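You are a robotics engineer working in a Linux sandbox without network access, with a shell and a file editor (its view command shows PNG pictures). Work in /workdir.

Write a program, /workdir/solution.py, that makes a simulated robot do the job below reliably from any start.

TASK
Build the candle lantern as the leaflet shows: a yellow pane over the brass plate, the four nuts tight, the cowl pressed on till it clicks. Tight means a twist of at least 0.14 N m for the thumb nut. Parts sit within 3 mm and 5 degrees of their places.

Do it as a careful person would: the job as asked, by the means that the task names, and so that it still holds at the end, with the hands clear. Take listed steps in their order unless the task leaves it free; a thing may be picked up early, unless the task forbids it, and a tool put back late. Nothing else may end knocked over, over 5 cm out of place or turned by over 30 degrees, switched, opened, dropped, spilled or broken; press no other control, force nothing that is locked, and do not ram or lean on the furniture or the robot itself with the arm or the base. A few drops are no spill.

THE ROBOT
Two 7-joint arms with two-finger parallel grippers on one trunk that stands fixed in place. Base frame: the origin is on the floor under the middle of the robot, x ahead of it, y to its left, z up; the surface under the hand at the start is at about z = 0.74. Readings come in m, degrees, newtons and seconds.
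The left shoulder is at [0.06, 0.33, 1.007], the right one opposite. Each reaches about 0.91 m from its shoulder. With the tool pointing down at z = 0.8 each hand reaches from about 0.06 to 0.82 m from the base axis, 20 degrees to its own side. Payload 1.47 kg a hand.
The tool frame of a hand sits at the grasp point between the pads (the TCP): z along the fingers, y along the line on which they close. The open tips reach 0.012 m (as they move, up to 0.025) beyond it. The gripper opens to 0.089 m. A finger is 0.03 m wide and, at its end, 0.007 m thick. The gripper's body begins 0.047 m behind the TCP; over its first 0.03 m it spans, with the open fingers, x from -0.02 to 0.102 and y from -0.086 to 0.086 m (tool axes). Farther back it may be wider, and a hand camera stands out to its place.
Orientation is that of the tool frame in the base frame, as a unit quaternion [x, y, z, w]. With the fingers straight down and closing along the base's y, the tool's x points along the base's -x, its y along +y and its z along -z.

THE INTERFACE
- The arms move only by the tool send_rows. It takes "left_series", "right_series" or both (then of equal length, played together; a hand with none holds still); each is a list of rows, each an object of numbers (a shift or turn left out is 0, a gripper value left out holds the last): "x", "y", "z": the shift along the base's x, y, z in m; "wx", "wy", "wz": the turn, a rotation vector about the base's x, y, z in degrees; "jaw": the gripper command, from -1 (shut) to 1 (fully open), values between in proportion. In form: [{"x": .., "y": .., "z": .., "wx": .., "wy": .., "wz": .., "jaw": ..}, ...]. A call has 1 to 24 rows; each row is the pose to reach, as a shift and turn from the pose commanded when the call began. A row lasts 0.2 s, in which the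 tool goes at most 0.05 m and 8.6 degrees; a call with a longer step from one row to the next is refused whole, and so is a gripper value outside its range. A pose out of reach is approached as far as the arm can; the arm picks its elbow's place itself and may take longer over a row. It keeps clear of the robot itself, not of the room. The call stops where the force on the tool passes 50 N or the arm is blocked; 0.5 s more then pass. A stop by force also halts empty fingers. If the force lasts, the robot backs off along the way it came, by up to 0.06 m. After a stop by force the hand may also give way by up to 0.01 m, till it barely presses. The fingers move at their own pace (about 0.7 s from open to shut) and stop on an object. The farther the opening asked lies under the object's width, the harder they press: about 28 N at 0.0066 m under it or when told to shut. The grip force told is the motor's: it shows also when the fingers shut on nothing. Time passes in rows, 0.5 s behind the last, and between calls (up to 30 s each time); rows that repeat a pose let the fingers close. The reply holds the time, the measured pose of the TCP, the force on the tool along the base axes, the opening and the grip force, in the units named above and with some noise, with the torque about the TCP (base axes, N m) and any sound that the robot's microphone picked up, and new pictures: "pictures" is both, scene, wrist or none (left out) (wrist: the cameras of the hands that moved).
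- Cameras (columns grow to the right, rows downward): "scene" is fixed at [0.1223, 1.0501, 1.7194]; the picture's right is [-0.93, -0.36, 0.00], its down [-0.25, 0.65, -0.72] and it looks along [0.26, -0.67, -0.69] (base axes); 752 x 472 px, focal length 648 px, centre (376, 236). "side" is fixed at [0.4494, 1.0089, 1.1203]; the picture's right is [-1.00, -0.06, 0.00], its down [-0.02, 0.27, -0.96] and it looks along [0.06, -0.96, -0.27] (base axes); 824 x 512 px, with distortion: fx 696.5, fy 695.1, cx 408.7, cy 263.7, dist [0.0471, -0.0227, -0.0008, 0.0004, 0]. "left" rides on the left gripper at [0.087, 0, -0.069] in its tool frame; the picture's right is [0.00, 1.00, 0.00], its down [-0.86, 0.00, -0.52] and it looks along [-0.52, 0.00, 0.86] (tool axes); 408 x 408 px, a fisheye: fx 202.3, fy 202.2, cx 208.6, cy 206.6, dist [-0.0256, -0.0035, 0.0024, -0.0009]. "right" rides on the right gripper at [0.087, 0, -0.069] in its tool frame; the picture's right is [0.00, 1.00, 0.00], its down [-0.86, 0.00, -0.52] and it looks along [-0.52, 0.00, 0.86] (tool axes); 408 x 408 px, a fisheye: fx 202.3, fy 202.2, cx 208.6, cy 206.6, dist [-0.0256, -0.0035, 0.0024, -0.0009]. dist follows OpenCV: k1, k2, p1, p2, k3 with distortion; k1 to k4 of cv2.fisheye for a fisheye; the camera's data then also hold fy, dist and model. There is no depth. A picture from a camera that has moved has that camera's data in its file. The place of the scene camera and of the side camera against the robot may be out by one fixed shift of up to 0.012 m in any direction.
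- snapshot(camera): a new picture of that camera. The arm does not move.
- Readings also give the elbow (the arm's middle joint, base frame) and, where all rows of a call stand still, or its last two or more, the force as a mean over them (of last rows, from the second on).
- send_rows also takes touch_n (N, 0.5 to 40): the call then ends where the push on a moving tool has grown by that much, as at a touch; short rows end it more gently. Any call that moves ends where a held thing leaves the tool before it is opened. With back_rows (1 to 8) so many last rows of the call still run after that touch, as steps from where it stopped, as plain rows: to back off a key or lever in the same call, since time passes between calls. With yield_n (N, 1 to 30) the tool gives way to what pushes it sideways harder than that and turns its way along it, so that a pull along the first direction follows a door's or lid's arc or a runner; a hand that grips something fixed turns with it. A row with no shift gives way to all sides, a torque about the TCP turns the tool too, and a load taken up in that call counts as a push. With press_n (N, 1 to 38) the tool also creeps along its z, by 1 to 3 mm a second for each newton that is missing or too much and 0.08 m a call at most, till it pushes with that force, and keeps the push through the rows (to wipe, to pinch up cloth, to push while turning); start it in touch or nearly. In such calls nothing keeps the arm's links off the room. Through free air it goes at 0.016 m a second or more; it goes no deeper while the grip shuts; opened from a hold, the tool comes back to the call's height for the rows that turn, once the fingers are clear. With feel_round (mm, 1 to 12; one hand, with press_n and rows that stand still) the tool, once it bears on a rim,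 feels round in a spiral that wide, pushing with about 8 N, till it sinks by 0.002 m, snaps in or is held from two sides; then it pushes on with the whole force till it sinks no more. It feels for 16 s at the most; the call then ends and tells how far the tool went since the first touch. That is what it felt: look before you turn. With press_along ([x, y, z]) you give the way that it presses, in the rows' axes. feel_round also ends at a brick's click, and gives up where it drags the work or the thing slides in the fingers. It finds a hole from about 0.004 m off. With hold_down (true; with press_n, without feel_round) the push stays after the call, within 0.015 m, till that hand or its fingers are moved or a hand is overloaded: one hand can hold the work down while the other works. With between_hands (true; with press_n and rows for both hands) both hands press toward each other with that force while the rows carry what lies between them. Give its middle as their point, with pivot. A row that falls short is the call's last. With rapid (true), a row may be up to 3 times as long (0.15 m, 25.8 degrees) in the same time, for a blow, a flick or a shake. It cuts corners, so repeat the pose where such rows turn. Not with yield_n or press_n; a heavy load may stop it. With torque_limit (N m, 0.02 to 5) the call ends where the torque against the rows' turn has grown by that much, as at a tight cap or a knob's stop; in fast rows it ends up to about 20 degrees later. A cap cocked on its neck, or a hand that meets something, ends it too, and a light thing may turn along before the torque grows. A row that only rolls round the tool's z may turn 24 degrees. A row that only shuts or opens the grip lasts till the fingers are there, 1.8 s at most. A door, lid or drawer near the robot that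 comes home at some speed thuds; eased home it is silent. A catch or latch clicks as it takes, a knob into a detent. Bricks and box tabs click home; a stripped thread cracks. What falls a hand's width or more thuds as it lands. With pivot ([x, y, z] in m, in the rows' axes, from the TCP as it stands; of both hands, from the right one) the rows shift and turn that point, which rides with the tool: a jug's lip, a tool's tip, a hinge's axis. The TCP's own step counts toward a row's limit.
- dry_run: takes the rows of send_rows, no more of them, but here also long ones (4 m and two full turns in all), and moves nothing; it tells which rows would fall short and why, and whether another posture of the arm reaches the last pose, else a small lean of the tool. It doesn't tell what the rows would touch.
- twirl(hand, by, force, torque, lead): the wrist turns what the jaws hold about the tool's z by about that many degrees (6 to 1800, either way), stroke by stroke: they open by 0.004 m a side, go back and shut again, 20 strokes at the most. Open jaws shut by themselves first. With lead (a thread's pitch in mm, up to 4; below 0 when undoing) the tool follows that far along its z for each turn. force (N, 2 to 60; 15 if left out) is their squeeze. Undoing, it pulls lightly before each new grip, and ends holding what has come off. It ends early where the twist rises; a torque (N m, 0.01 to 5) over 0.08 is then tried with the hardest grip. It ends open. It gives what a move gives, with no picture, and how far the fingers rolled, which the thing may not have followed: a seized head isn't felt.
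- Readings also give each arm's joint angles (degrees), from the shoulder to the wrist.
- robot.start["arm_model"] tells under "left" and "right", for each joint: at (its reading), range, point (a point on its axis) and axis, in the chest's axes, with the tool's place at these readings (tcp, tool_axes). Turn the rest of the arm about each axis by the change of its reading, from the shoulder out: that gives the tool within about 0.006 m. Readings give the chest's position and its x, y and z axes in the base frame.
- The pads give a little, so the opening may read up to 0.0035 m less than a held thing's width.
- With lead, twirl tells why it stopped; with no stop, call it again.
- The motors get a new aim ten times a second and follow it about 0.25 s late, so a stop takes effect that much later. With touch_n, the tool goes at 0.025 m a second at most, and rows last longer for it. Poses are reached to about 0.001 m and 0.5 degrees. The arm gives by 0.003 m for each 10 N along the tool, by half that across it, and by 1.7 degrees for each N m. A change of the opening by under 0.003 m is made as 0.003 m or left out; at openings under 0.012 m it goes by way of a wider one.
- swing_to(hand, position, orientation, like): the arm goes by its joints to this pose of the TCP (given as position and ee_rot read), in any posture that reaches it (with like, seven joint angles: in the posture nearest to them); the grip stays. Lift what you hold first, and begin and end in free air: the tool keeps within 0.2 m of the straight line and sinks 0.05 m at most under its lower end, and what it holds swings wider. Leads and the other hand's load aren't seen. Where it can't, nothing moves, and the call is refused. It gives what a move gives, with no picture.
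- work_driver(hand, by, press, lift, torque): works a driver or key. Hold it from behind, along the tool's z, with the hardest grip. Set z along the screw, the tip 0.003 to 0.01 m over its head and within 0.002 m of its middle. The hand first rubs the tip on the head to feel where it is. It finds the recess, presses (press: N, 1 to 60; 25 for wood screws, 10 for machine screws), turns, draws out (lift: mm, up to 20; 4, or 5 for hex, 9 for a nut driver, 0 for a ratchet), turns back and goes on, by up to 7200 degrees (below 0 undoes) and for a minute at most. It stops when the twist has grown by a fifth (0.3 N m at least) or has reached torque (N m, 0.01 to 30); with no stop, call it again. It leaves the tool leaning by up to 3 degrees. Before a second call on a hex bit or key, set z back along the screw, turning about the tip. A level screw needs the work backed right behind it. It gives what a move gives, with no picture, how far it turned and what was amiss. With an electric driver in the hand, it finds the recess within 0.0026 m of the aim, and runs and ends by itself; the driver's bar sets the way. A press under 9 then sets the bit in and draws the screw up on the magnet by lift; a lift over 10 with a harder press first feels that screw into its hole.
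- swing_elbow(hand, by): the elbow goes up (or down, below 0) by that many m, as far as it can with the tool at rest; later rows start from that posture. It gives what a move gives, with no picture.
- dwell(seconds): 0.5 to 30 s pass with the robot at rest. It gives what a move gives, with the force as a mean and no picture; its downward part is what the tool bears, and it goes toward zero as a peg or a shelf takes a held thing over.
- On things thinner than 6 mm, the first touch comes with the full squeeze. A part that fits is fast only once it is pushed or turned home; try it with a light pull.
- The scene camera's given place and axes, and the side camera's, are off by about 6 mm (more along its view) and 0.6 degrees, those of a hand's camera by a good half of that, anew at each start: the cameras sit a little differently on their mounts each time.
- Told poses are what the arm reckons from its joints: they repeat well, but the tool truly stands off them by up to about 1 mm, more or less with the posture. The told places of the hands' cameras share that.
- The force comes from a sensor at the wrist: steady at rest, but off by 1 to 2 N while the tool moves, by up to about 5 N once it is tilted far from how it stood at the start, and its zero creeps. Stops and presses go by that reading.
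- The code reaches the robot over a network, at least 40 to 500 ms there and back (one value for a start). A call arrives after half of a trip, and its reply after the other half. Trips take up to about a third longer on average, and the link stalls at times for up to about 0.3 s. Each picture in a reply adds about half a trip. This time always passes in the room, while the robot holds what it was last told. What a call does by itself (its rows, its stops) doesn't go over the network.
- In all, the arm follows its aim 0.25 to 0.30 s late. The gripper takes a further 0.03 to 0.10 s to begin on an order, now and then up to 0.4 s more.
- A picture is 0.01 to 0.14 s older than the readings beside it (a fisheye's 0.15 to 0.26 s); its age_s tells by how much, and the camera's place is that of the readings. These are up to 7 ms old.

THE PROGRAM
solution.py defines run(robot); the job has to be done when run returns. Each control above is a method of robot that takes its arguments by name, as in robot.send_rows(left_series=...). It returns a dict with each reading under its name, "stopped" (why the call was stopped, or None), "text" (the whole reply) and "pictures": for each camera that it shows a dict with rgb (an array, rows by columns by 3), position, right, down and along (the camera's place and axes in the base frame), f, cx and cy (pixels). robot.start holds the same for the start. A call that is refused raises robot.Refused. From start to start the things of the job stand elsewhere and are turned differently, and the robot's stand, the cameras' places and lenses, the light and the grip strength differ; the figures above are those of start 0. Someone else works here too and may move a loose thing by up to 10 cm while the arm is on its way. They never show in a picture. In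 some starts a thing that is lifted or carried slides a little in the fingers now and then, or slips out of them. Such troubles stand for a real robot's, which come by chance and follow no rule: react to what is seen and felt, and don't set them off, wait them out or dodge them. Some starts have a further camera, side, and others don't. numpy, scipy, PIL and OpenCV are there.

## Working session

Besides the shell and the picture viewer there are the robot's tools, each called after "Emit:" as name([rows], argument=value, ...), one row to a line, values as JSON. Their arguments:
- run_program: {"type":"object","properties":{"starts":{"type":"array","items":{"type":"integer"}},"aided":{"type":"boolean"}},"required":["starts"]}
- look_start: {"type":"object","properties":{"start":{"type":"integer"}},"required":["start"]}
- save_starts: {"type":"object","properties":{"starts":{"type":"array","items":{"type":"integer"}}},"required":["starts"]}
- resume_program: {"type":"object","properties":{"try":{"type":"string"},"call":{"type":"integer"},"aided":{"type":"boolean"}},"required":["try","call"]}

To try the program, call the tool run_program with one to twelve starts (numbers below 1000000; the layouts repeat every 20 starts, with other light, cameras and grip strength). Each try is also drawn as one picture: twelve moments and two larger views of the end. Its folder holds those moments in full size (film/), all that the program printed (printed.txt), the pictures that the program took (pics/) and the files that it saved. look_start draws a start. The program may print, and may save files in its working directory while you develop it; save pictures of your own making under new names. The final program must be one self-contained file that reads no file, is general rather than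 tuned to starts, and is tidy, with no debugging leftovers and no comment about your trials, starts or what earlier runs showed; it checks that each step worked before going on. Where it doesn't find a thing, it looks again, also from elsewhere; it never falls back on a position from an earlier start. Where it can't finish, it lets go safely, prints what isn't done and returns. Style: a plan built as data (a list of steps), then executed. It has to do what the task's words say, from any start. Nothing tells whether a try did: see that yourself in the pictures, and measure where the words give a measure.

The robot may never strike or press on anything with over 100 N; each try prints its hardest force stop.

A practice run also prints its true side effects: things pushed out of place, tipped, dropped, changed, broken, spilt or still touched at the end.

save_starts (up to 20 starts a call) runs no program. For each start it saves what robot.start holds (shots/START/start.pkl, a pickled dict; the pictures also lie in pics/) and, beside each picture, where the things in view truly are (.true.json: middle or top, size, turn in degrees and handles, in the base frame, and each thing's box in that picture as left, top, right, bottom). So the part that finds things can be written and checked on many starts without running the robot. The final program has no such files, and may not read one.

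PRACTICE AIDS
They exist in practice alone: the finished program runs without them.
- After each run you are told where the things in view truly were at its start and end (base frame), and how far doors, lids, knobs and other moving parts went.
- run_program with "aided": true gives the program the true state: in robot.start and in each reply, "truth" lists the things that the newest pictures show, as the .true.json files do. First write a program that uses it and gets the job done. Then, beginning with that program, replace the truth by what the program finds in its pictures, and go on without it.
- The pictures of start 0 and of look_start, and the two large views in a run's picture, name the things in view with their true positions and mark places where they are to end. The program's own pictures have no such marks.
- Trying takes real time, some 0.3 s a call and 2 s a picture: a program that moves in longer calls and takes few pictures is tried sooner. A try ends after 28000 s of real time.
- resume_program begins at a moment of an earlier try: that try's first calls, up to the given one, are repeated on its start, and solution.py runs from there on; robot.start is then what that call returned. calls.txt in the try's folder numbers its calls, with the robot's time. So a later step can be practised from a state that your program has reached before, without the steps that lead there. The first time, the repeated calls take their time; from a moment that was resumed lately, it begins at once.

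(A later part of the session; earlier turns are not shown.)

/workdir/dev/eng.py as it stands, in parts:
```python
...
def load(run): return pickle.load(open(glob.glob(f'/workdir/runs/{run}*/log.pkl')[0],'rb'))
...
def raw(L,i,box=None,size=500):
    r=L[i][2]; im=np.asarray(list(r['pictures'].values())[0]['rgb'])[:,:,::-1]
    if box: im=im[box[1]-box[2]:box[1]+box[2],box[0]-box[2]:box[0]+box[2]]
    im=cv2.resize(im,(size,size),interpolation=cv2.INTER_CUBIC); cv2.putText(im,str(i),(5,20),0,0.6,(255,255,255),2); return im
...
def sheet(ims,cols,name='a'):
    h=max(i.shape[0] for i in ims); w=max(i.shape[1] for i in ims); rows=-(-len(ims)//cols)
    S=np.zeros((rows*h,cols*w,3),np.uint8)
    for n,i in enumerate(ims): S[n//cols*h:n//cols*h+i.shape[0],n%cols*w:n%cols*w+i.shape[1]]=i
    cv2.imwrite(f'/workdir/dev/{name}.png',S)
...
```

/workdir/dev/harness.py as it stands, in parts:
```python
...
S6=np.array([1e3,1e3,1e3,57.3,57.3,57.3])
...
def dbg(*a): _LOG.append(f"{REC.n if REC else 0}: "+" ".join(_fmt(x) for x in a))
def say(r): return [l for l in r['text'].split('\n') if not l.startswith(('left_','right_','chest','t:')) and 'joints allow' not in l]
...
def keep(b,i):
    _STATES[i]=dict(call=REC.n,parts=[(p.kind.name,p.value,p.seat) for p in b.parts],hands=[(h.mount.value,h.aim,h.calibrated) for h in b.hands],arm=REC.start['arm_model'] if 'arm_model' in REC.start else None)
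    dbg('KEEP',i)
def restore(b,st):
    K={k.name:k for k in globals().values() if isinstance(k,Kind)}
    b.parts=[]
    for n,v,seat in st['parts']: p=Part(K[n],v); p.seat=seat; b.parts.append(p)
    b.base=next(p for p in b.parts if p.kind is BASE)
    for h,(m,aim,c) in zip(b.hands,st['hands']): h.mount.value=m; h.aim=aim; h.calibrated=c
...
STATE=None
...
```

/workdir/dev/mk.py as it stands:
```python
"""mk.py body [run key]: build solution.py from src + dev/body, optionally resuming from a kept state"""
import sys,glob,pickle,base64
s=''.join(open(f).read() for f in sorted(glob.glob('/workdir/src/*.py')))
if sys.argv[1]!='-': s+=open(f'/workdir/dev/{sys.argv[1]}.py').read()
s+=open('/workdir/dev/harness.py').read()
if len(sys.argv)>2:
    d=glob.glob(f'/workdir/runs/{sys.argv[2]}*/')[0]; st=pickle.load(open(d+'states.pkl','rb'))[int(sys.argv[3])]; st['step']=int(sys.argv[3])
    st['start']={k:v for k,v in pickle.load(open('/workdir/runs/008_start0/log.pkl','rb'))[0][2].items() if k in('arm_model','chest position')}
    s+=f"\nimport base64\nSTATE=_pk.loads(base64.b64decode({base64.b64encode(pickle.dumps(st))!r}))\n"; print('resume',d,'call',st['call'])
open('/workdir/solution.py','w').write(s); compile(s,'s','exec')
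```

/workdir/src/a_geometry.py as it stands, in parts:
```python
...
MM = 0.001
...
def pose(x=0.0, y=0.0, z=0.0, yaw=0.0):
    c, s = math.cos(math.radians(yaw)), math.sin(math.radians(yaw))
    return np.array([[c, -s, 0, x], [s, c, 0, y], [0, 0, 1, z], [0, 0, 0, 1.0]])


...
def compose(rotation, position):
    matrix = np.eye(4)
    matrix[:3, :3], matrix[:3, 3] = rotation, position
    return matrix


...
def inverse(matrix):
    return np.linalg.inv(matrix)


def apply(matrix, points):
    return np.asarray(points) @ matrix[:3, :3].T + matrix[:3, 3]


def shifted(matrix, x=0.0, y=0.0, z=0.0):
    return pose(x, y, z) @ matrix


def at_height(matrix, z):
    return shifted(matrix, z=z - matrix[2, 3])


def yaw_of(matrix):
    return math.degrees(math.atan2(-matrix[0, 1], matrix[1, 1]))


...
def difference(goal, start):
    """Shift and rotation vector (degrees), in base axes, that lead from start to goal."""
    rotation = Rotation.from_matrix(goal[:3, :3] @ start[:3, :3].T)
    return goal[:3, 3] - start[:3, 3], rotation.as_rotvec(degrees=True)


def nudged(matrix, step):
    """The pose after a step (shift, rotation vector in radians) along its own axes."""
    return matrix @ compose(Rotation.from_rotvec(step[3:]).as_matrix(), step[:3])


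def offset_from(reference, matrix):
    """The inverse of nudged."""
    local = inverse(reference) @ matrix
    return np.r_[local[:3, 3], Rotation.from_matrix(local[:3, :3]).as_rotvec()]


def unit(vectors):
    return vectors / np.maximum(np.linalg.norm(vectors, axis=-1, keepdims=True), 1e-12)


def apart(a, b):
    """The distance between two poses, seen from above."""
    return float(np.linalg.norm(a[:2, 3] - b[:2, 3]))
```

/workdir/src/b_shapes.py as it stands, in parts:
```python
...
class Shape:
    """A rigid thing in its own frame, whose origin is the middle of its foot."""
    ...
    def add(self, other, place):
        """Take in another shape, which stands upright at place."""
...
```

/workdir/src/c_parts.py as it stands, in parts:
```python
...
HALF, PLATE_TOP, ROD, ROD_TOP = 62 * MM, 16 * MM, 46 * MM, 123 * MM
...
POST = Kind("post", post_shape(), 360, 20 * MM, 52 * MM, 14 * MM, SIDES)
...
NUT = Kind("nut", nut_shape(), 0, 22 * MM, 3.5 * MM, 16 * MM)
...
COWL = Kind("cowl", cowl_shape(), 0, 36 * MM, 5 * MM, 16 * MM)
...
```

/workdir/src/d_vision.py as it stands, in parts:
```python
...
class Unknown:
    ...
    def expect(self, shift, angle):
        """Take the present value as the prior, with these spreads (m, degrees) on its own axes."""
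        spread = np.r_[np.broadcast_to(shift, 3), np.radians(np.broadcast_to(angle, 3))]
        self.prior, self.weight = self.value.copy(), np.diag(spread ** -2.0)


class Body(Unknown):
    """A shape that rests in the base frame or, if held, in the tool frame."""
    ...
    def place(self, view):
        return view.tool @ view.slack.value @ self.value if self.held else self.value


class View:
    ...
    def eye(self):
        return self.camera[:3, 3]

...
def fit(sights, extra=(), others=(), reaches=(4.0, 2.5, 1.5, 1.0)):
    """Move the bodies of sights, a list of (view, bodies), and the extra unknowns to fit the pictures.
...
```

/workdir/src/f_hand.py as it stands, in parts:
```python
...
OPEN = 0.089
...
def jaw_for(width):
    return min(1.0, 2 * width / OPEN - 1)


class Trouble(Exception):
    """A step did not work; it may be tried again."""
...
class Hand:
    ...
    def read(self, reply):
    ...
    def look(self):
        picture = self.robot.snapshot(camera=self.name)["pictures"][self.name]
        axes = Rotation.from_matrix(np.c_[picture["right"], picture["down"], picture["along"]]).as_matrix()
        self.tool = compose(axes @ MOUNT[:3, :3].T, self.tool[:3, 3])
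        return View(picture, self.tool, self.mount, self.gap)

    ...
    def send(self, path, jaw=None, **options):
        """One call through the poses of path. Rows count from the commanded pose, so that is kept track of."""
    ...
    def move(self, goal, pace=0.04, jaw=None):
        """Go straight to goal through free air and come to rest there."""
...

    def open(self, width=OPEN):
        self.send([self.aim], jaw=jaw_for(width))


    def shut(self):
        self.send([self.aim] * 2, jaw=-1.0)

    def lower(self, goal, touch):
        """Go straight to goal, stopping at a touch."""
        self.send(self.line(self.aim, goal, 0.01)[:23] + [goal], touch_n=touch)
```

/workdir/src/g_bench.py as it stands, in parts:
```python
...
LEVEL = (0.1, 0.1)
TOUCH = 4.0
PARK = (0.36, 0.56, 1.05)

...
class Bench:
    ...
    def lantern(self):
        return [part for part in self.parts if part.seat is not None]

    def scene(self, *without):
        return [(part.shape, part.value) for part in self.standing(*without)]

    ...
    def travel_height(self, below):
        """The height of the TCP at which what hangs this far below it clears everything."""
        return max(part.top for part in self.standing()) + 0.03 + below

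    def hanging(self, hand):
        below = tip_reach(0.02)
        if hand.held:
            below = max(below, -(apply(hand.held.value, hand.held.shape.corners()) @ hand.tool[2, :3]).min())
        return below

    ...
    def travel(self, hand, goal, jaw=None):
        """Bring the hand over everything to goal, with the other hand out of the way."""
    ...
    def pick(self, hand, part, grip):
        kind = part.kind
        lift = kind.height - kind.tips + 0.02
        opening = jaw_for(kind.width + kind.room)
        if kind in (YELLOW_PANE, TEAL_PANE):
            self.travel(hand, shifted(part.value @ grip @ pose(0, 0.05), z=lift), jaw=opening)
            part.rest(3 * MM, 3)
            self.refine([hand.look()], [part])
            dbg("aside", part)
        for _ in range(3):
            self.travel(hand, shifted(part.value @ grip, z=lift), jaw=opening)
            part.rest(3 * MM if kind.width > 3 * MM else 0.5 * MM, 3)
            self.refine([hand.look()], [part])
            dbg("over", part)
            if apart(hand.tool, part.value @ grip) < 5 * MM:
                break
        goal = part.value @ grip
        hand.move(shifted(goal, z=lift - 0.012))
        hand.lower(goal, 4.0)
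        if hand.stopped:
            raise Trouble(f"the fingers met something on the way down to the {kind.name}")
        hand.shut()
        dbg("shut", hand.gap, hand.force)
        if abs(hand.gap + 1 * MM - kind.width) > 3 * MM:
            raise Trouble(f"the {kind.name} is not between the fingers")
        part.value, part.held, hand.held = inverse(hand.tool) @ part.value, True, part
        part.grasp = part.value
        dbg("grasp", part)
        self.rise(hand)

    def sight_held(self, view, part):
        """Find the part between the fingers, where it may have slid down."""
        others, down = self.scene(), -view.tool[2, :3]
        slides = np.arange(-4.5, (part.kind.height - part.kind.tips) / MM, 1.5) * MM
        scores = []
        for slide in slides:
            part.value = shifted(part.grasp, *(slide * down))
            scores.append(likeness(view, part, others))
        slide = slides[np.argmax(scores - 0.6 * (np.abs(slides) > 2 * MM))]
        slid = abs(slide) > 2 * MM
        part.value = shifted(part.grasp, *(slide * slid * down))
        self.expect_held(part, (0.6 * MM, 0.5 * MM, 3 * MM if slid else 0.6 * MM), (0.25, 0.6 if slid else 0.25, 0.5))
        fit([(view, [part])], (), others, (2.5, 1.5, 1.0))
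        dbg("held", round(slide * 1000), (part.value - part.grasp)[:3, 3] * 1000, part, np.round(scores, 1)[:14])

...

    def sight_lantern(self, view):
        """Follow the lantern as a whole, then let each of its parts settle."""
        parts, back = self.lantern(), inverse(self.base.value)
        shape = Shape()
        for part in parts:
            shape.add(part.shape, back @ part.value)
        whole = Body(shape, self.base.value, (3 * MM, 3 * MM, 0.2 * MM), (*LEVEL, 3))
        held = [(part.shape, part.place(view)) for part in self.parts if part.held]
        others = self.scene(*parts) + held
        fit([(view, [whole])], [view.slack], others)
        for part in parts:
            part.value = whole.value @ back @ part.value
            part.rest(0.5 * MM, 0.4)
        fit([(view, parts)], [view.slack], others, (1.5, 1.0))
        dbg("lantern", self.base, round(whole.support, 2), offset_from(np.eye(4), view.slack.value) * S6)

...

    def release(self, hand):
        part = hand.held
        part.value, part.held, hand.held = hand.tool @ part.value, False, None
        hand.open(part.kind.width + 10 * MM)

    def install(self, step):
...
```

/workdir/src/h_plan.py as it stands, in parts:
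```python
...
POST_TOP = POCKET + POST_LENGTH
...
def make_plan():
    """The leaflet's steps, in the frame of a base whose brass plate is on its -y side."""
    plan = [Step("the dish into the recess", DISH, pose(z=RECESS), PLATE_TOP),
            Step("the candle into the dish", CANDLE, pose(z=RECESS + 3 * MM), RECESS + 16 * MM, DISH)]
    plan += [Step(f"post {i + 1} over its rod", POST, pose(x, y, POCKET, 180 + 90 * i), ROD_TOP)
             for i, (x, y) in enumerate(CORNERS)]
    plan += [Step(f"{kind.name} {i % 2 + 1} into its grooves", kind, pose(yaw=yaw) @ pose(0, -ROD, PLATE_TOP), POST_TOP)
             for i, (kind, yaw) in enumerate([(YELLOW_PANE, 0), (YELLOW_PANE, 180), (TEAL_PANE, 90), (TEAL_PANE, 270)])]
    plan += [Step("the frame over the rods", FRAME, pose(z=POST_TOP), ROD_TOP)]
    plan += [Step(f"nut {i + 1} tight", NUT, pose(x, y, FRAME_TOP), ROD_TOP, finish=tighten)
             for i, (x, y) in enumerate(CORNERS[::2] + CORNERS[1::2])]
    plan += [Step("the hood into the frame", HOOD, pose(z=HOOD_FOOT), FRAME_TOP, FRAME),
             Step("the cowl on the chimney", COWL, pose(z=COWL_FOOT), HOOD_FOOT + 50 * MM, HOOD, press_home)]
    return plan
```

```bash
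cd /workdir; python - <<'EOF'
import re
s=open('src/f_hand.py').read()
s=s[:s.index("    def open(self")]+'''    def open(self, width=OPEN):
        self.send([self.aim], jaw=jaw_for(width))

    def shut(self):
        self.send([self.aim] * 2, jaw=-1.0)

    def settle(self, goal, points):
        """Come to rest at goal so that points of the tool frame are well over where they belong.

        Each approach ends with another small error, so it is repeated until the error is small enough.
        """
        for attempt in range(16):
            misses = (apply(self.tool, points) - apply(goal, points))[:, :2]
            if np.linalg.norm(misses, axis=1).max() < (0.25 + 0.025 * attempt) * MM:
                break
            twisted = (np.linalg.norm(misses - misses.mean(0), axis=1).max() > 0.2 * MM
                       or np.linalg.norm(difference(goal, self.tool)[1]) > 0.45)
            centred = goal[:3, 3] + (goal[:3, :3] - self.tool[:3, :3]) @ points.mean(0)
            aim = goal if twisted else compose(self.aim[:3, :3], centred)
            self.send([shifted(aim, z=0.01) @ pose(yaw=2.0 * twisted), aim, aim])
        dbg("settled", attempt, np.linalg.norm(misses, axis=1).max() * 1000, difference(goal, self.tool)[1])

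    def lower(self, legs, touch):
        """Go straight down until a touch; legs lists (height of the TCP to reach, length of a row)."""
        heights = [self.aim[2, 3]]
        for height, pace in legs:
            if height < heights[-1]:
                heights += list(np.linspace(heights[-1], height, math.ceil((heights[-1] - height) / pace) + 1)[1:])
        heights = heights[1:] + heights[-1:]
        for first in range(0, len(heights), 24):
            self.send([at_height(self.aim, height) for height in heights[first:first + 24]], touch_n=touch)
            if self.stopped:
                return
'''
open('src/f_hand.py','w').write(s)
s=open('src/g_bench.py').read()
s=s.replace('''        hand.lower(goal, 4.0)
''','''        hand.lower([(goal[2, 3], 0.01)], TOUCH)
''')
s=s.replace('''        part.value, part.held, hand.held = inverse(hand.tool) @ part.value, True, part
        part.grasp = part.value
''','''        off = offset_from(hand.tool, goal) * [1, 0, 1, 0, 1, 0]     # the pads centre it and square it up
        part.value, part.held, hand.held = nudged(np.eye(4), off) @ inverse(grip), True, part
        part.grasp = part.value
''')
s=s.replace("(0.6 * MM, 0.5 * MM, 3 * MM if slid else 0.6 * MM), (0.25, 0.6 if slid else 0.25, 0.5))","(0.6 * MM, 0.3 * MM, 3 * MM if slid else 0.6 * MM), (0.12, 0.6 if slid else 0.25, 0.35))")
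a=s.index("    def sight_lantern"); b=s.index("    def release")
s=s[:a]+'''    def sight_lantern(self, views):
        """Follow the lantern as a whole, then let each of its parts settle."""
        parts, back = self.lantern(), inverse(self.base.value)
        shape = Shape()
        for part in parts:
            shape.add(part.shape, back @ part.value)
        whole = Body(shape, self.base.value, (3 * MM, 3 * MM, 0.2 * MM), (*LEVEL, 3))
        held = [(part.shape, part.place(view)) for view in views for part in self.parts if part.held]
        others, slacks = self.scene(*parts) + held[-1:], [view.slack for view in views]
        fit([(view, [whole]) for view in views], slacks, others)
        for part in parts:
            part.value = whole.value @ part.seat
            play = 0.05 * MM if part is self.base else 0.5 * MM
            tilt = 0.35 if part.kind is POST else 0.05
            part.expect((play, play, 0.2 * MM), (tilt, tilt, play / MM * (3 if part.kind is POST else 1) if part.kind.period else 0.01))
        fit([(view, parts) for view in views], slacks, others, (2.0, 1.5, 1.0))
        dbg("lantern", self.base, round(whole.support, 2), offset_from(np.eye(4), views[-1].slack.value) * S6,
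            *[(apply(inverse(self.base.value) @ p.value, (0, 0, 0.09)) - p.seat[:3, 3])[:2] * 1000 for p in parts if p.kind is POST])

    def entrance(self, step, seat):
        """Where the seat is, going by the tops of the one or two parts that take the new one."""
        hosts = sorted((part for part in self.lantern() if part.kind is step.host), key=lambda part: apart(part.seat, seat))[:2]
        back = inverse(self.base.value)
        tops = [apply(back @ host.value, (0, 0, host.kind.height)) for host in hosts]
        seats = [host.seat[:3, 3] for host in hosts]
        if len(hosts) == 1:
            twist = yaw_of(back @ hosts[0].value @ inverse(hosts[0].seat))
        else:
            twist = math.degrees(np.cross(unit(seats[1] - seats[0]), unit(tops[1] - tops[0]))[2])
        return self.base.value @ pose(*np.mean(tops, 0)[:2], 0, twist) @ pose(*-np.mean(seats, 0)[:2]) @ seat

    def aim(self, hand, step, seat):
        """Line the held part up over its seat; returns the tool's pose with it seated."""
        part, views = hand.held, []
        hover = step.entry + 6 * MM - seat[2, 3]
        for _ in range(4):
            views = views[-1:] + [hand.look()]
            self.sight_held(views[-1], part)
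            self.sight_lantern(views)
            goal = self.entrance(step, seat) @ inverse(views[-1].slack.value @ part.value)
            shift, rotation = difference(goal, hand.tool)
            dbg("error", shift * 1000, rotation)
            if -shift[2] < hover + 0.02 and np.linalg.norm(shift[:2]) < 3 * MM:
                break
            hand.move(at_height(goal, hand.aim[2, 3]))
            hand.lower([(goal[2, 3] + hover, 0.01)], TOUCH)
        return goal

    def insert(self, hand, step, seat):
        part = hand.held
        above = self.base.value @ seat @ inverse(part.value)
        self.travel(hand, at_height(above, self.travel_height(self.hanging(hand))))
        corners = part.shape.corners()
        foot = apply(part.value, corners[corners[:, 2] < corners[:, 2].min() + 0.1 * MM])
        for attempt in range(3):
            goal = self.aim(hand, step, seat)
            seated = goal[2, 3]
            entry = seated + step.entry - seat[2, 3]
            for hop in HOPS:
                hand.settle(at_height(goal @ part.value @ hop @ inverse(part.value), entry + 5 * MM), foot)
                hand.lower([(entry + 1.5 * MM, 2 * MM), (entry - 4.5 * MM, 0.7 * MM), (seated + 5 * MM, 0.01), (seated - 4 * MM, 1.5 * MM)], 3.0)
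                short = hand.tool[2, 3] - seated
                dbg("lowered, short", short * 1000, hand.force, hand.torque, bool(hand.stopped), say(hand.reply))
                if short < 1.5 * MM or step.kind is NUT or step.kind is COWL:
                    return
                hand.move(at_height(hand.aim, entry + 5 * MM), 0.005)
        raise Trouble(f"the {part.kind.name} does not go in")

'''+s[b:]
s=s.replace("PARK = (","HOPS = [pose(0, y * MM) for y in (0, 0.8, -0.8)] + [pose(yaw=yaw) for yaw in (1.0, -1.0)]\nPARK = (")
open('src/g_bench.py','w').write(s)
s=open('src/h_plan.py').read()
s=s.replace("pose(0, -ROD, PLATE_TOP), POST_TOP)","pose(0, -ROD, PLATE_TOP), POST_TOP, POST)")
open('src/h_plan.py','w').write(s)
EOF
python dev/mk.py run1 008 6
```

```text
resume /workdir/runs/008_start0/ call 130
```

Emit:
resume_program(try="008_start0", call=130)

```text
start 0: the program ran to its end; ended at 587 s after 139 calls; force stops 0; side effects: none; picture: runs/011_start0/film.png
truly, at the start (base frame, m): lantern base middle [0.506, 0.211, 0.802], turned -80.0 degrees; candle dish middle [0.318, 0.106, 0.748], turned 151.0 degrees; stub candle middle [0.363, 0.032, 0.762], turned 137.0 degrees; grooved post middle [0.336, 0.442, 0.795], turned -72.0 degrees; yellow pane middle [0.452, 0.389, 0.791], turned -94.0 degrees; grooved post middle [0.352, 0.395, 0.795], turned 108.0 degrees; teal pane middle [0.487, 0.387, 0.791], turned -94.0 degrees; grooved post middle [0.367, 0.347, 0.795], turned 18.0 degrees; yellow pane middle [0.557, 0.382, 0.791], turned -94.0 degrees; grooved post middle [0.383, 0.3, 0.795], turned -72.0 degrees; teal pane middle [0.522, 0.384, 0.791], turned -94.0 degrees; top frame middle [0.596, -0.027, 0.745],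 turned -164.0 degrees; copper hood middle [0.346, -0.211, 0.765], turned 93.0 degrees; thumb nut middle [0.564, -0.146, 0.747], turned 83.0 degrees; thumb nut middle [0.56, -0.218, 0.747], turned -64.0 degrees; thumb nut middle [0.451, 0.039, 0.747], turned -175.0 degrees
truly, at the end (base frame, m): lantern base middle [0.507, 0.212, 0.802], turned -82.0 degrees; candle dish middle [0.508, 0.211, 0.761], turned -171.0 degrees; stub candle middle [0.508, 0.211, 0.779], turned -166.0 degrees; grooved post middle [0.468, 0.161, 0.798], turned 8.0 degrees; yellow pane middle [0.553, 0.219, 0.799], turned 98.0 degrees; grooved post middle [0.456, 0.252, 0.798], turned -83.0 degrees; teal pane middle [0.501, 0.258, 0.799], turned -172.0 degrees; grooved post middle [0.546, 0.264, 0.798], turned -172.0 degrees; yellow pane middle [0.461, 0.206, 0.799], turned 98.0 degrees; grooved post middle [0.559, 0.173, 0.798], turned 97.0 degrees; teal pane middle [0.513, 0.167, 0.799], turned -173.0 degrees; top frame middle [0.507, 0.212, 0.848], turned -82.0 degrees; copper hood middle [0.346, -0.211, 0.765], turned 93.0 degrees; thumb nut middle [0.564, -0.146, 0.747], turned 83.0 degrees; thumb nut middle [0.56, -0.218, 0.747], turned -64.0 degrees; thumb nut middle [0.559, 0.173, 0.86], turned -156.0 degrees
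calls 269 real 278 cpu 11
```

```bash
cd /workdir; grep -v -e ' held ' -e ' over ' -e ' aside ' -e grasp -e KEEP -e ' shut ' runs/011_start0/dbg.txt | cut -c1-330 | sed 's/the force on the tool changed/F/'
```

```text
130: STEP yellow pane 1 into its grooves 3.104 left 130
145: lantern [base [508.34 211.93 739.6 ] yaw -79.05 n [-0.08 -0.12] sup 0.84/255] 0.91 [-0.05  0.05 -0.23  0.    0.01  0.03] [-0.36 -0.3 ] [0.07 0.18] [-0.1   0.13] [0.07 0.1 ]
145: error [   1.64    1.   -136.5 ] [ 0.05  0.27 -0.13]
148: lantern [base [508.32 211.82 739.43] yaw -79.01 n [-0.15 -0.21] sup 0.89/545] 0.93 [-0.14 -0.24 -0.25 -0.    0.02 -0.03] [-0.73  0.03] [-0.03  0.4 ] [-0.15  0.33] [0.13 0.22]
148: error [ -0.71   0.14 -61.66] [0.02 0.11 0.35]
150: settled 2 0.2999 [ 0.14 -0.3  -0.14]
152: lowered, short -4.043 [ 0.2 -0.1 -0.1] [-0.01  0.03  0.01] False []
154: STEP yellow pane 2 into its grooves 3.123 left 154
168: lantern [base [508.3  211.11 739.5 ] yaw -79.21 n [-0.15 -0.27] sup 0.93/240] 0.94 [ 0.06  0.01  0.08 -0.02  0.02 -0.  ] [-0.69 -0.04] [-0.14  0.02] [-0.47  0.41] [-0.55  0.33]
168: error [   0.03   -0.39 -115.74] [ 0.11  0.14 -0.12]
171: lantern [base [508.29 211.28 739.59] yaw -79.30 n [-0.15 -0.29] sup 0.94/485] 0.95 [ 0.06  0.04  0.12  0.   -0.02 -0.02] [-0.78  0.06] [-0.23  0.01] [-0.69  0.34] [-0.66  0.54]
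171: error [  0.63  -0.1  -84.47] [ 0.07  0.03 -0.11]
174: settled 3 0.2261 [ 0.02  0.14 -0.17]
176: lowered, short -4.531 [-0.1  0.2 -0.5] [-0.02 -0.01  0.01] False []
178: STEP teal pane 1 into its grooves 3.049 left 178
192: lantern [base [508.38 211.39 739.53] yaw -78.91 n [-0.11 -0.17] sup 0.87/228] 0.9 [ 0.03  0.13 -0.31  0.04  0.03 -0.01] [-0.43 -0.16] [-0.02  0.16] [-0.18  0.31] [ 0.56 -0.03]
192: error [  -0.14    0.81 -136.72] [ 0.07  0.07 -0.77]
195: lantern [base [508.08 211.38 739.46] yaw -78.97 n [-0.11 -0.13] sup 0.81/479] 0.89 [ 0.3  -0.07 -0.1  -0.01 -0.02 -0.03] [-0.33 -0.14] [-0.07  0.21] [-0.24  0.43] [ 0.29 -0.01]
195: error [ -0.44  -0.22 -92.6 ] [0.08 0.02 0.09]
199: settled 4 0.2824 [0.07 0.07 0.09]
200: lowered, short 0.997 [0.1 0.2 0.1] [-0.01 -0.01  0.01] True ["stopped in row 24 (left hand): F by as much as was asked; the commanded pose now lies on the row's line, as far along as the tool got"]
202: STEP teal pane 2 into its grooves 1.214 left 202
216: lantern [base [508.4  211.68 739.47] yaw -79.12 n [-0.07 -0.14] sup 0.85/198] 0.94 [-0.05 -0.02  0.07  0.01 -0.   -0.05] [-0.22 -0.14] [-0.07  0.08] [-0.22 -0.33] [-0.    0.08]
216: error [   0.59    0.37 -136.31] [ 0.05 -0.27 -0.36]
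219: lantern [base [508.34 211.49 739.51] yaw -79.22 n [-0.04 -0.09] sup 0.81/444] 0.92 [ 0.17 -0.08  0.01  0.    0.01  0.01] [-0.29  0.07] [ 0.04 -0.06] [-0.12 -0.31] [-0.07  0.24]
219: error [ -0.1   -0.9  -61.19] [-0.04  0.11 -0.18]
220: settled 1 0.2634 [-0.05  0.14 -0.24]
222: lowered, short -3.713 [ 0.2  0.4 -0.1] [-0.05  0.03  0.01] False []
234: lantern [base [508.05 211.05 739.39] yaw -79.17 n [-0.03 -0.12] sup 0.76/131] 0.9 [ 0.14  0.09 -0.18 -0.    0.02  0.01] [-0.  0.] [ 0.05 -0.02] [-0.34 -0.08] [0.21 0.31]
234: error [  0.1    0.18 -48.89] [0.13 0.03 0.05]
237: lantern [base [507.76 211.15 739.35] yaw -79.22 n [ 0.01 -0.1 ] sup 0.70/228] 0.8 [ 0.04  0.01  0.02  0.01  0.02 -0.  ] [-0.    0.01] [-0.12 -0.14] [-0.02  0.24] [0.27 0.18]
237: error [ -0.54   0.13 -25.91] [ 0.14  0.05 -0.01]
240: settled 3 0.2042 [0.11 0.09 0.08]
241: lowered, short 0.2097 [ 0.3 -0.2  0.8] [0.08 0.07 0.02] True ["stopped in row 19 (left hand): F by as much as was asked; the commanded pose now lies on the row's line, as far along as the tool got"]
243: STEP nut 1 tight 2.947 left 243
253: lantern [base [507.47 211.32 739.44] yaw -79.23 n [-0.   -0.18] sup 0.81/168] 0.91 [-0.06 -0.07  0.13 -0.02  0.    0.  ] [-0.61  0.13] [-0.05  0.03] [-0.24  0.29] [-0.16  0.03]
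253: error [ -0.58   0.06 -38.82] [ 0.18 -0.07 -0.17]
256: lantern [base [507.41 211.36 739.46] yaw -79.19 n [-0.02 -0.21] sup 0.83/327] 0.9 [ 0.07  0.01 -0.1  -0.02  0.02 -0.01] [-0.49  0.13] [-0.    0.03] [-0.18  0.21] [-0.03 -0.05]
256: error [ -0.45  -0.43 -16.04] [ 0.21 -0.09 -0.15]
257: settled 1 0.07723 [ 0.13 -0.12 -0.09]
258: lowered, short 5.142 [-0.2 -0.2  0.4] [ 0.03 -0.08  0.01] True ["stopped in row 14 (left hand): F by as much as was asked; the commanded pose now lies on the row's line, as far along as the tool got"]
260: twirl ['fingers rolled: 720.0', 'strokes: 6'] None [560.69 172.93 855.58] 160.2 0.0315 [-0.1  0.   0.4] [ 0.01 -0.01  0.01] 475.8
262: twirl ['fingers rolled: 720.0', 'strokes: 6'] None [560.25 172.68 854.48] 160.4 0.0315 [-0.3  0.3 -0.2] [-0.04 -0.04  0.02] 523.8
264: twirl ['fingers rolled: 720.0', 'strokes: 6'] None [558.77 173.31 853.59] 160.1 0.0315 [ 0.4  0.3 -0.3] [-0.05  0.06  0.01] 572.2
266: twirl ['fingers rolled: 10.0', 'strokes: 2', 'stopped: the twist at the wrist rose to the torque asked for'] the twist at the wrist rose to the torque asked for [558.58 173.37 853.49] 136.7 0.0315 [-0.2  0.3  0. ] [-0.04 -0.01  0.03] 584.4
```

```bash
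cd /workdir; grep -e ' held ' -e ' over ' -e ' aside ' runs/011_start0/dbg.txt | cut -c1-200; cat > dev/t12.py <<'EOF'
exec(open('/workdir/dev/eng.py').read())
L=load('011')
print(L[266][2]['text']); print([k for k in L[266][2].keys()])
sheet([raw(L,i,None,500) for i in (145,148,256,259,261,267)],3)
EOF
python dev/t12.py
```

```text
134: aside [yellow pane [557.37 382.08 747.98] yaw -93.69 n [ 0.   -0.01] sup 0.91/125]
138: over [yellow pane [557.26 382.28 747.96] yaw -92.69 n [0.01 0.  ] sup 0.66/172]
145: held 0 [ 0.05  0.16 -0.02] [yellow pane [ 0.25  0.16 74.82] yaw -0.23 n [-0.21  0.05] sup 0.99/142] [1.  1.5 1.6 2.8 1.8 1.9 1.8 1.7 1.5 1.2 1.5 1.4 1.6 2.7]
148: held 30 [ 0.36 -0.24 31.77] [yellow pane [  0.56  -0.24 106.61] yaw 0.16 n [-0.06  0.02] sup 0.95/195] [0.9 1.3 1.6 2.6 2.  1.6 2.1 2.  1.9 1.7 2.  1.8 2.  2.1]
157: aside [yellow pane [452.69 388.9  747.94] yaw -93.13 n [-0.01 -0.01] sup 0.90/125]
161: over [yellow pane [452.59 388.91 747.93] yaw -92.15 n [ 0.   -0.01] sup 0.78/174]
168: held 22 [ 0.07  0.07 20.36] [yellow pane [-0.22  0.07 95.12] yaw -0.04 n [0.03 0.1 ] sup 0.86/241] [0.2 0.2 0.6 0.3 0.6 0.5 1.7 2.7 1.9 1.6 2.2 2.1 2.2 1.8]
171: held 33 [-0.18  0.08 29.1 ] [yellow pane [ -0.47   0.08 103.86] yaw -0.10 n [ 0.06 -0.01] sup 0.76/137] [0.3 0.1 0.4 0.3 0.4 0.3 1.7 2.7 1.8 1.8 2.2 2.1 2.2 1.8]
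181: aside [teal pane [522.37 384.76 748.01] yaw -92.72 n [0. 0.] sup 0.92/107]
185: over [teal pane [522.1  384.73 748.04] yaw -91.44 n [0.01 0.01] sup 0.62/173]
192: held 0 [0.18 0.14 0.02] [teal pane [ 0.13  0.14 74.48] yaw -0.30 n [-0.08  0.05] sup 0.66/134] [0.8 0.9 1.2 2.3 2.1 1.5 1.5 0.8 0.5 0.3 0.4 0.8 0.5 0.6]
195: held 0 [0.22 0.12 0.07] [teal pane [ 0.17  0.12 74.53] yaw -0.32 n [-0.09  0.05] sup 0.57/142] [0.7 0.9 1.2 2.3 2.1 1.6 1.8 1.6 1.3 1.2 1.4 1.6 1.5 1.6]
205: aside [teal pane [487.16 386.22 747.98] yaw -91.48 n [-0. -0.] sup 0.95/127]
209: over [teal pane [487.04 386.14 747.99] yaw -90.52 n [ 0.   -0.01] sup 0.74/173]
216: held 0 [-0.12  0.18 -0.16] [teal pane [-0.29  0.18 74.55] yaw -0.23 n [0.2  0.05] sup 0.51/144] [0.8 1.  1.5 2.6 1.6 1.9 1.6 1.4 0.6 0.4 1.  0.7 0.6 0.8]
219: held 32 [-0.18 -0.2  30.81] [teal pane [ -0.36  -0.2  105.52] yaw -0.11 n [ 0.29 -0.08] sup 0.53/101] [0.9 1.1 1.5 2.6 1.9 2.1 1.9 2.  1.4 1.3 1.7 1.8 1.7 1.8]
224: STEP the frame over the rods 0.9596 left 224
227: over [frame [595.6  -26.75 739.9 ] yaw -163.63 n [-0.02 -0.03] sup 0.93/494]
234: held 0 [-0.66  0.18  0.68] [frame [ -0.26 -46.82  26.69] yaw -90.13 n [ 0.17 -0.  ] sup 0.96/423] [ 0.1  1.8  6.4 10.9 10.3  0.5 -1.3 -2.3 -2.6]
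237: held 0 [-0.67  0.18  0.7 ] [frame [ -0.27 -46.82  26.71] yaw -90.14 n [ 0.17 -0.01] sup 0.96/394] [-0.4  1.2  6.5 11.1 10.5  0.6 -0.9 -1.5 -1.4]
246: over [nut [450.94  38.78 739.95] yaw 0.00 n [-0.  0.] sup 0.94/80]
253: held 0 [0.14 0.13 0.26] [nut [ 0.53  0.13 28.51] yaw 120.00 n [-0.21  0.  ] sup 0.95/37] [-1.1 -0.9  2.3  3.2  3.  -0.6 -1.4 -1.4 -1.1  0.   0.1]
256: held 0 [0.15 0.12 0.27] [nut [ 0.54  0.12 28.51] yaw 120.00 n [-0.21  0.  ] sup 0.95/44] [-1.4 -1.1  2.   3.6  3.5 -0.3 -1.1 -1.3 -1.2  0.1  0.2]
t: 584.4
left_position: [0.5588, 0.1741, 0.882]
left_ee_rot: [0.929, -0.369, -0.007, 0.008]
left_contact_force: [-0.2, 0.3, 0.0]
left_mean force: [-0.22, 0.26, 0.02]
left_wrist_torque: [-0.04, -0.01, 0.03]
left_finger_gap: 0.0315
left_finger_force: 0.2
left_joint angles: [8.3, 16.0, 9.5, 111.2, -2.3, 53.8, -24.5]
left_elbow: [0.1881, 0.303, 1.2739]
right_position: [0.3594, -0.5604, 1.0502]
right_ee_rot: [1.0, 0.001, 0.0, -0.001]
right_contact_force: [-0.2, 0.2, -0.2]
right_mean force: [-0.36, 0.38, -0.19]
right_wrist_torque: [-0.03, -0.03, 0.0]
right_finger_gap: 0.0888
right_finger_force: 0.0
right_joint angles: [-7.6, -22.0, -24.9, 122.8, -9.2, 77.5, -29.0]
right_elbow: [-0.0079, -0.3433, 1.2958]
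chest position: [0.0001, 0.0001, 1.007]
chest axes: [[1.0, 0.0, 0.0], [0.0, 1.0, 0.0], [0.0, 0.0, 1.0]]
fingers rolled: 10.0
strokes: 2
stopped: the twist at the wrist rose to the torque asked for
['stopped', 'text', 't', 'left_position', 'left_ee_rot', 'left_contact_force', 'left_mean force', 'left_wrist_torque', 'left_finger_gap', 'left_finger_force', 'left_joint angles', 'left_elbow', 'right_position', 'right_ee_rot', 'right_contact_force', 'right_mean force', 'right_wrist_torque', 'right_finger_gap', 'right_finger_force', 'right_joint angles', 'right_elbow', 'chest position', 'chest axes', 'fingers rolled', 'strokes', 'pictures']
```

View /workdir/dev/a.png

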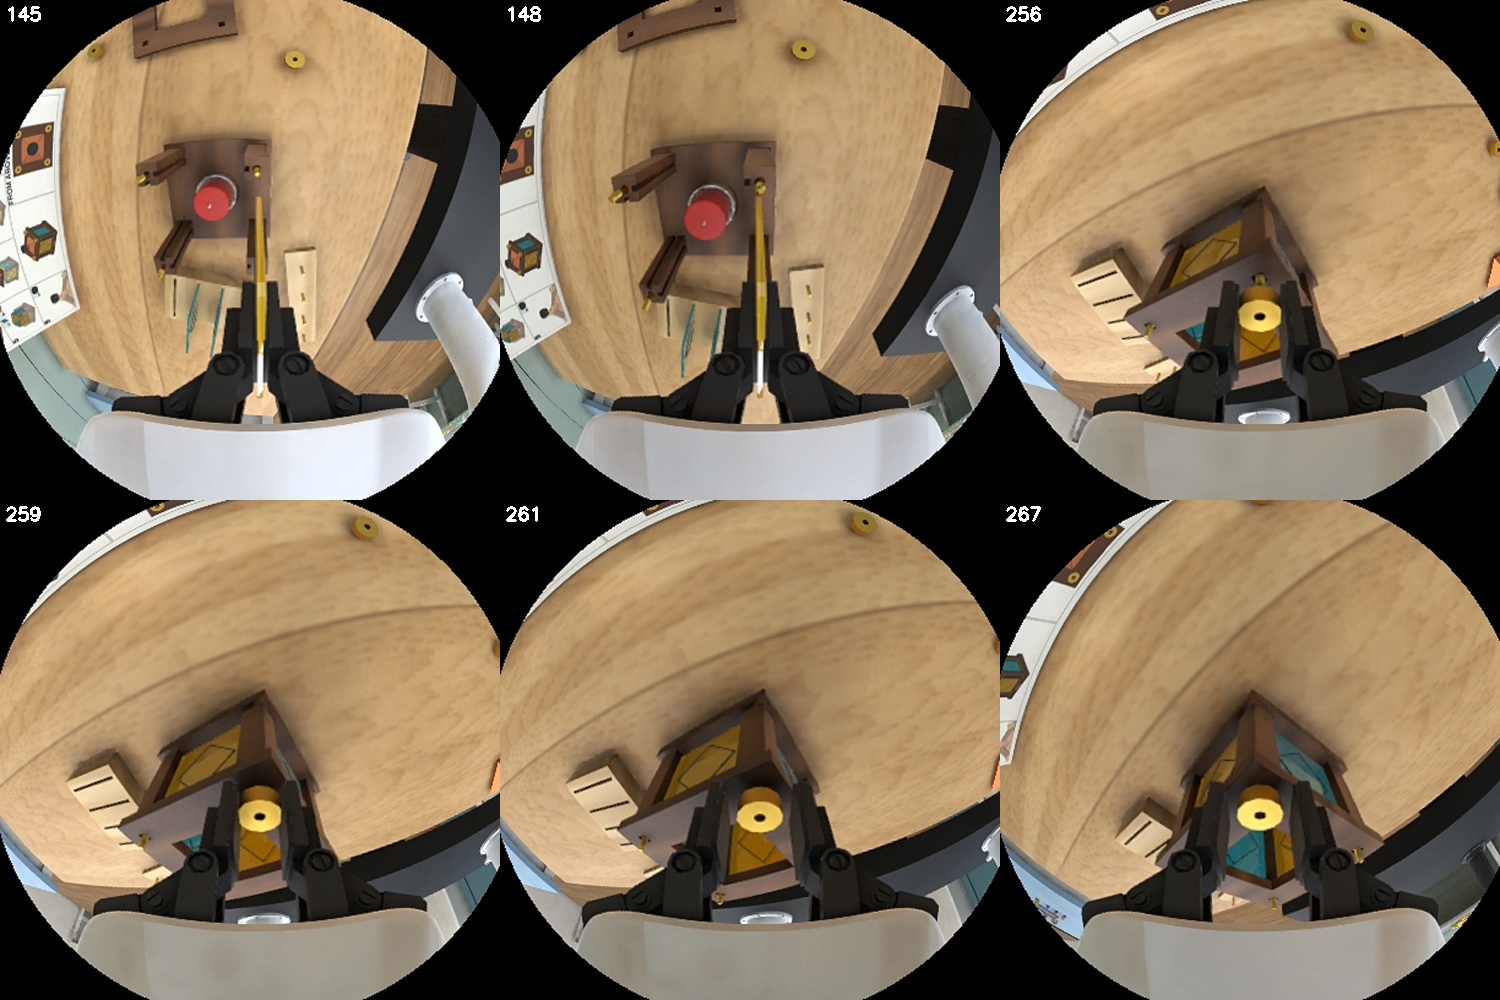

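```bash
cd /workdir; tail -3 runs/011_start0/calls.txt | cut -c1-150; cat > dev/run1.py <<'EOF'

def press_dev(b,hand,part,seat):
    hand.look()
    for n in (8,14,20,28,36):
        hand.send([hand.aim]*6,press_n=n)
        dbg('press',n,say(hand.reply),hand.stopped,(hand.tool@part.value)[:3,3]*1000,hand.gap,hand.force,hand.torque,hand.reply['t'],list(hand.reply)[-4:])
        hand.look()
        if 'click' in hand.reply['text']: break
    b.release(hand)
def run(robot):
    b=Bench(robot); restore(b,STATE); b.hands[1].reaches=lambda *a:False
    for i,s in list(enumerate(make_plan()))[15:]: keep(b,i); b.install(s)
    keep(b,i+1)
    L=b.hands[0]; L.move(L.aim@pose(0.03,0,0)); L.look()
EOF
python dev/mk.py run1 011 12
```

```text
267 584.5 s snapshot
268 585.4 s send_rows
269 586.5 s send_rows
resume /workdir/runs/011_start0/ call 269
```

Emit:
resume_program(try="011_start0", call=269)

```text
start 0: the program ran to its end; ended at 668 s after 58 calls; force stops 0; side effects: none; picture: runs/012_start0/film.png
truly, at the start (base frame, m): lantern base middle [0.506, 0.211, 0.802], turned -80.0 degrees; candle dish middle [0.318, 0.106, 0.748], turned 151.0 degrees; stub candle middle [0.363, 0.032, 0.762], turned 137.0 degrees; grooved post middle [0.336, 0.442, 0.795], turned -72.0 degrees; yellow pane middle [0.452, 0.389, 0.791], turned -94.0 degrees; grooved post middle [0.352, 0.395, 0.795], turned 108.0 degrees; teal pane middle [0.487, 0.387, 0.791], turned -94.0 degrees; grooved post middle [0.367, 0.347, 0.795], turned 18.0 degrees; yellow pane middle [0.557, 0.382, 0.791], turned -94.0 degrees; grooved post middle [0.383, 0.3, 0.795], turned -72.0 degrees; teal pane middle [0.522, 0.384, 0.791], turned -94.0 degrees; top frame middle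 [0.596, -0.027, 0.745], turned -164.0 degrees; copper hood middle [0.346, -0.211, 0.765], turned 93.0 degrees; thumb nut middle [0.564, -0.146, 0.747], turned 83.0 degrees; thumb nut middle [0.56, -0.218, 0.747], turned -64.0 degrees; thumb nut middle [0.451, 0.039, 0.747], turned -175.0 degrees
truly, at the end (base frame, m): lantern base middle [0.507, 0.211, 0.802], turned -83.0 degrees; candle dish middle [0.508, 0.21, 0.761], turned -172.0 degrees; stub candle middle [0.508, 0.21, 0.779], turned -167.0 degrees; grooved post middle [0.467, 0.16, 0.798], turned 7.0 degrees; yellow pane middle [0.554, 0.217, 0.799], turned 98.0 degrees; grooved post middle [0.456, 0.251, 0.798], turned -83.0 degrees; teal pane middle [0.502, 0.256, 0.799], turned -173.0 degrees; grooved post middle [0.548, 0.262, 0.798], turned -173.0 degrees; yellow pane middle [0.462, 0.205, 0.799], turned 97.0 degrees; grooved post middle [0.559, 0.171, 0.798], turned 97.0 degrees; teal pane middle [0.513, 0.166, 0.799], turned -173.0 degrees; top frame middle [0.508, 0.211, 0.848], turned -83.0 degrees; copper hood middle [0.509, 0.21, 0.871], turned 97.0 degrees; thumb nut middle [0.564, -0.146, 0.747], turned 83.0 degrees; thumb nut middle [0.56, -0.218, 0.747], turned -64.0 degrees; thumb nut middle [0.559, 0.171, 0.86], turned -158.0 degrees
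calls 327 real 51 cpu 5
```

```bash
cd /workdir; grep -v -e grasp -e KEEP runs/012_start0/dbg.txt | cut -c1-300 | sed 's/the force on the tool changed/F/; s/the commanded pose now lies.*//'
```

```text
269: STEP the hood into the frame 0.6874 left 269
273: over [hood [ 345.97 -210.96  740.08] yaw 93.08 n [-0.01 -0.  ] sup 0.96/252]
276: shut 0.0239 [0.6 0.4 0.5]
280: held 0 [-0.08  0.21 -0.16] [hood [-0.36  0.21 57.46] yaw 45.12 n [0.39 0.01] sup 0.83/207] [ 0.1  2.6  7.7  8.5  5.9  2.4  0.3 -1.  -2.2 -3.4 -3.4 -4.  -4.2 -4.9]
280: lantern [base [506.74 212.3  739.34] yaw -82.78 n [-0.03 -0.24] sup 0.91/160] 0.76 [ 0.13  0.1  -0.19 -0.05  0.05  0.01] [0.   0.03] [0.   0.04] [0.01 0.04] [0.01 0.03]
280: error [  0.02   0.57 -49.5 ] [-0.17  0.17 -3.43]
283: held 0 [-0.33  0.17  0.11] [hood [-0.61  0.17 57.73] yaw 44.71 n [0.36 0.08] sup 0.78/204] [-1.4  0.3  4.9  6.4  4.5  1.3 -1.2 -2.8 -3.9 -3.8 -4.2 -5.8 -6.2 -3.1]
283: lantern [base [506.6  212.35 739.37] yaw -82.59 n [-0.03 -0.25] sup 0.85/213] 0.85 [-0.12 -0.05  0.14  0.    0.    0.03] [0.02 0.03] [0.02 0.03] [0.02 0.03] [0.02 0.03]
283: error [  0.45  -0.53 -10.16] [-0.21  0.04 -0.46]
291: settled 8 0.3802 [-0.11 -0.11  0.11]
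292: lowered, short -1.839 [-0.6  0.1  0. ] [-0.01 -0.05  0.04] True ["stopped in row 15 (left hand): F by as much as was asked; 
294: STEP the cowl on the chimney 2.806 left 294
297: over [cowl [ 494.15 -187.79  739.93] yaw 0.00 n [-0.   -0.01] sup 1.00/97]
300: shut 0.0352 [ 0.  -0.1  0.3]
304: held 0 [-0.54  0.21  0.4 ] [cowl [-0.62  0.21 30.26] yaw 135.00 n [0.16 0.  ] sup 0.96/69] [-0.5  1.4  3.1  3.4  3.3  0.2 -1.5 -1.9 -1.9 -1.9 -1.8 -1.9 -1.9 -1.7]
304: lantern [base [506.64 212.24 739.4 ] yaw -82.58 n [-0.02 -0.24] sup 0.89/110] 0.62 [-0.1  -0.13 -0.22  0.01  0.01 -0.01] [0.03 0.04] [0.03 0.03] [0.03 0.03] [0.03 0.04]
304: error [  1.24  -0.41 -39.05] [ 0.07  0.07 -0.09]
307: held 0 [-0.53  0.21  0.52] [cowl [-0.62  0.21 30.39] yaw 135.00 n [0.14 0.01] sup 0.94/69] [-0.1  0.7  2.6  3.3  3.3  1.1 -1.  -1.5 -1.5 -1.4 -1.5 -1.5 -1.3 -1.2]
307: lantern [base [506.63 212.12 739.43] yaw -82.68 n [-0.   -0.25] sup 0.85/232] 0.82 [-0.02 -0.03 -0.2  -0.01  0.02 -0.02] [0.06 0.06] [0.06 0.05] [0.05 0.05] [0.11 0.1 ]
307: error [ -0.18   0.13 -15.68] [ 0.09  0.08 -0.2 ]
310: settled 3 0.3013 [-0.    0.04 -0.2 ]
311: lowered, short 7.985 [0.5 0.  0.4] [-0.01  0.03  0.02] True ["stopped in row 12 (left hand): F by as much as was asked; 
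313: press 8 [] None [508.42 210.28 895.11] 0.0352 [-2.6 -0.2  8.1] [0.04 0.08 0.06] 654.4 ["left joints allow a turn about the tool's z of", 'chest position', 'chest axes', 'pictures']
315: press 14 [] None [508.74 209.75 894.81] 0.0352 [-3.5  1.  12.7] [0.09 0.05 0.07] 656.4 ["left joints allow a turn about the tool's z of", 'chest position', 'chest axes', 'pictures']
317: press 20 ['heard: snap'] None [509.22 209.93 885.01] 0.0347 [-6.6  1.6 19.8] [0.07 0.12 0.08] 658.5 ['chest position', 'chest axes', 'heard', 'pictures']
319: press 28 [] None [511.51 209.16 875.91] 0.0345 [-2.8  1.1 21.6] [0.03 0.1  0.08] 660.6 ["left joints allow a turn about the tool's z of", 'chest position', 'chest axes', 'pictures']
321: press 36 [] None [512.75 208.62 869.31] 0.0345 [-7.9  2.7 36.2] [-0.04  0.4   0.07] 662.6 ["left joints allow a turn about the tool's z of", 'chest position', 'chest axes', 'pictures']
```

```bash
cd /workdir; cat > dev/t12.py <<'EOF'
exec(open('/workdir/dev/eng.py').read())
L=load('012')
print(L[317][2]['heard'])
sheet([raw(L,i,(204,240,90),400) for i in (307,312,316,318,320,327)],3)
EOF
python dev/t12.py; ls runs/012_start0/film
```

```text
snap
00_213s.png
01_237s.png
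02_252s.png
03_280s.png
04_311s.png
05_345s.png
06_364s.png
07_405s.png
08_476s.png
09_573s.png
10_604s.png
11_668s.png
```

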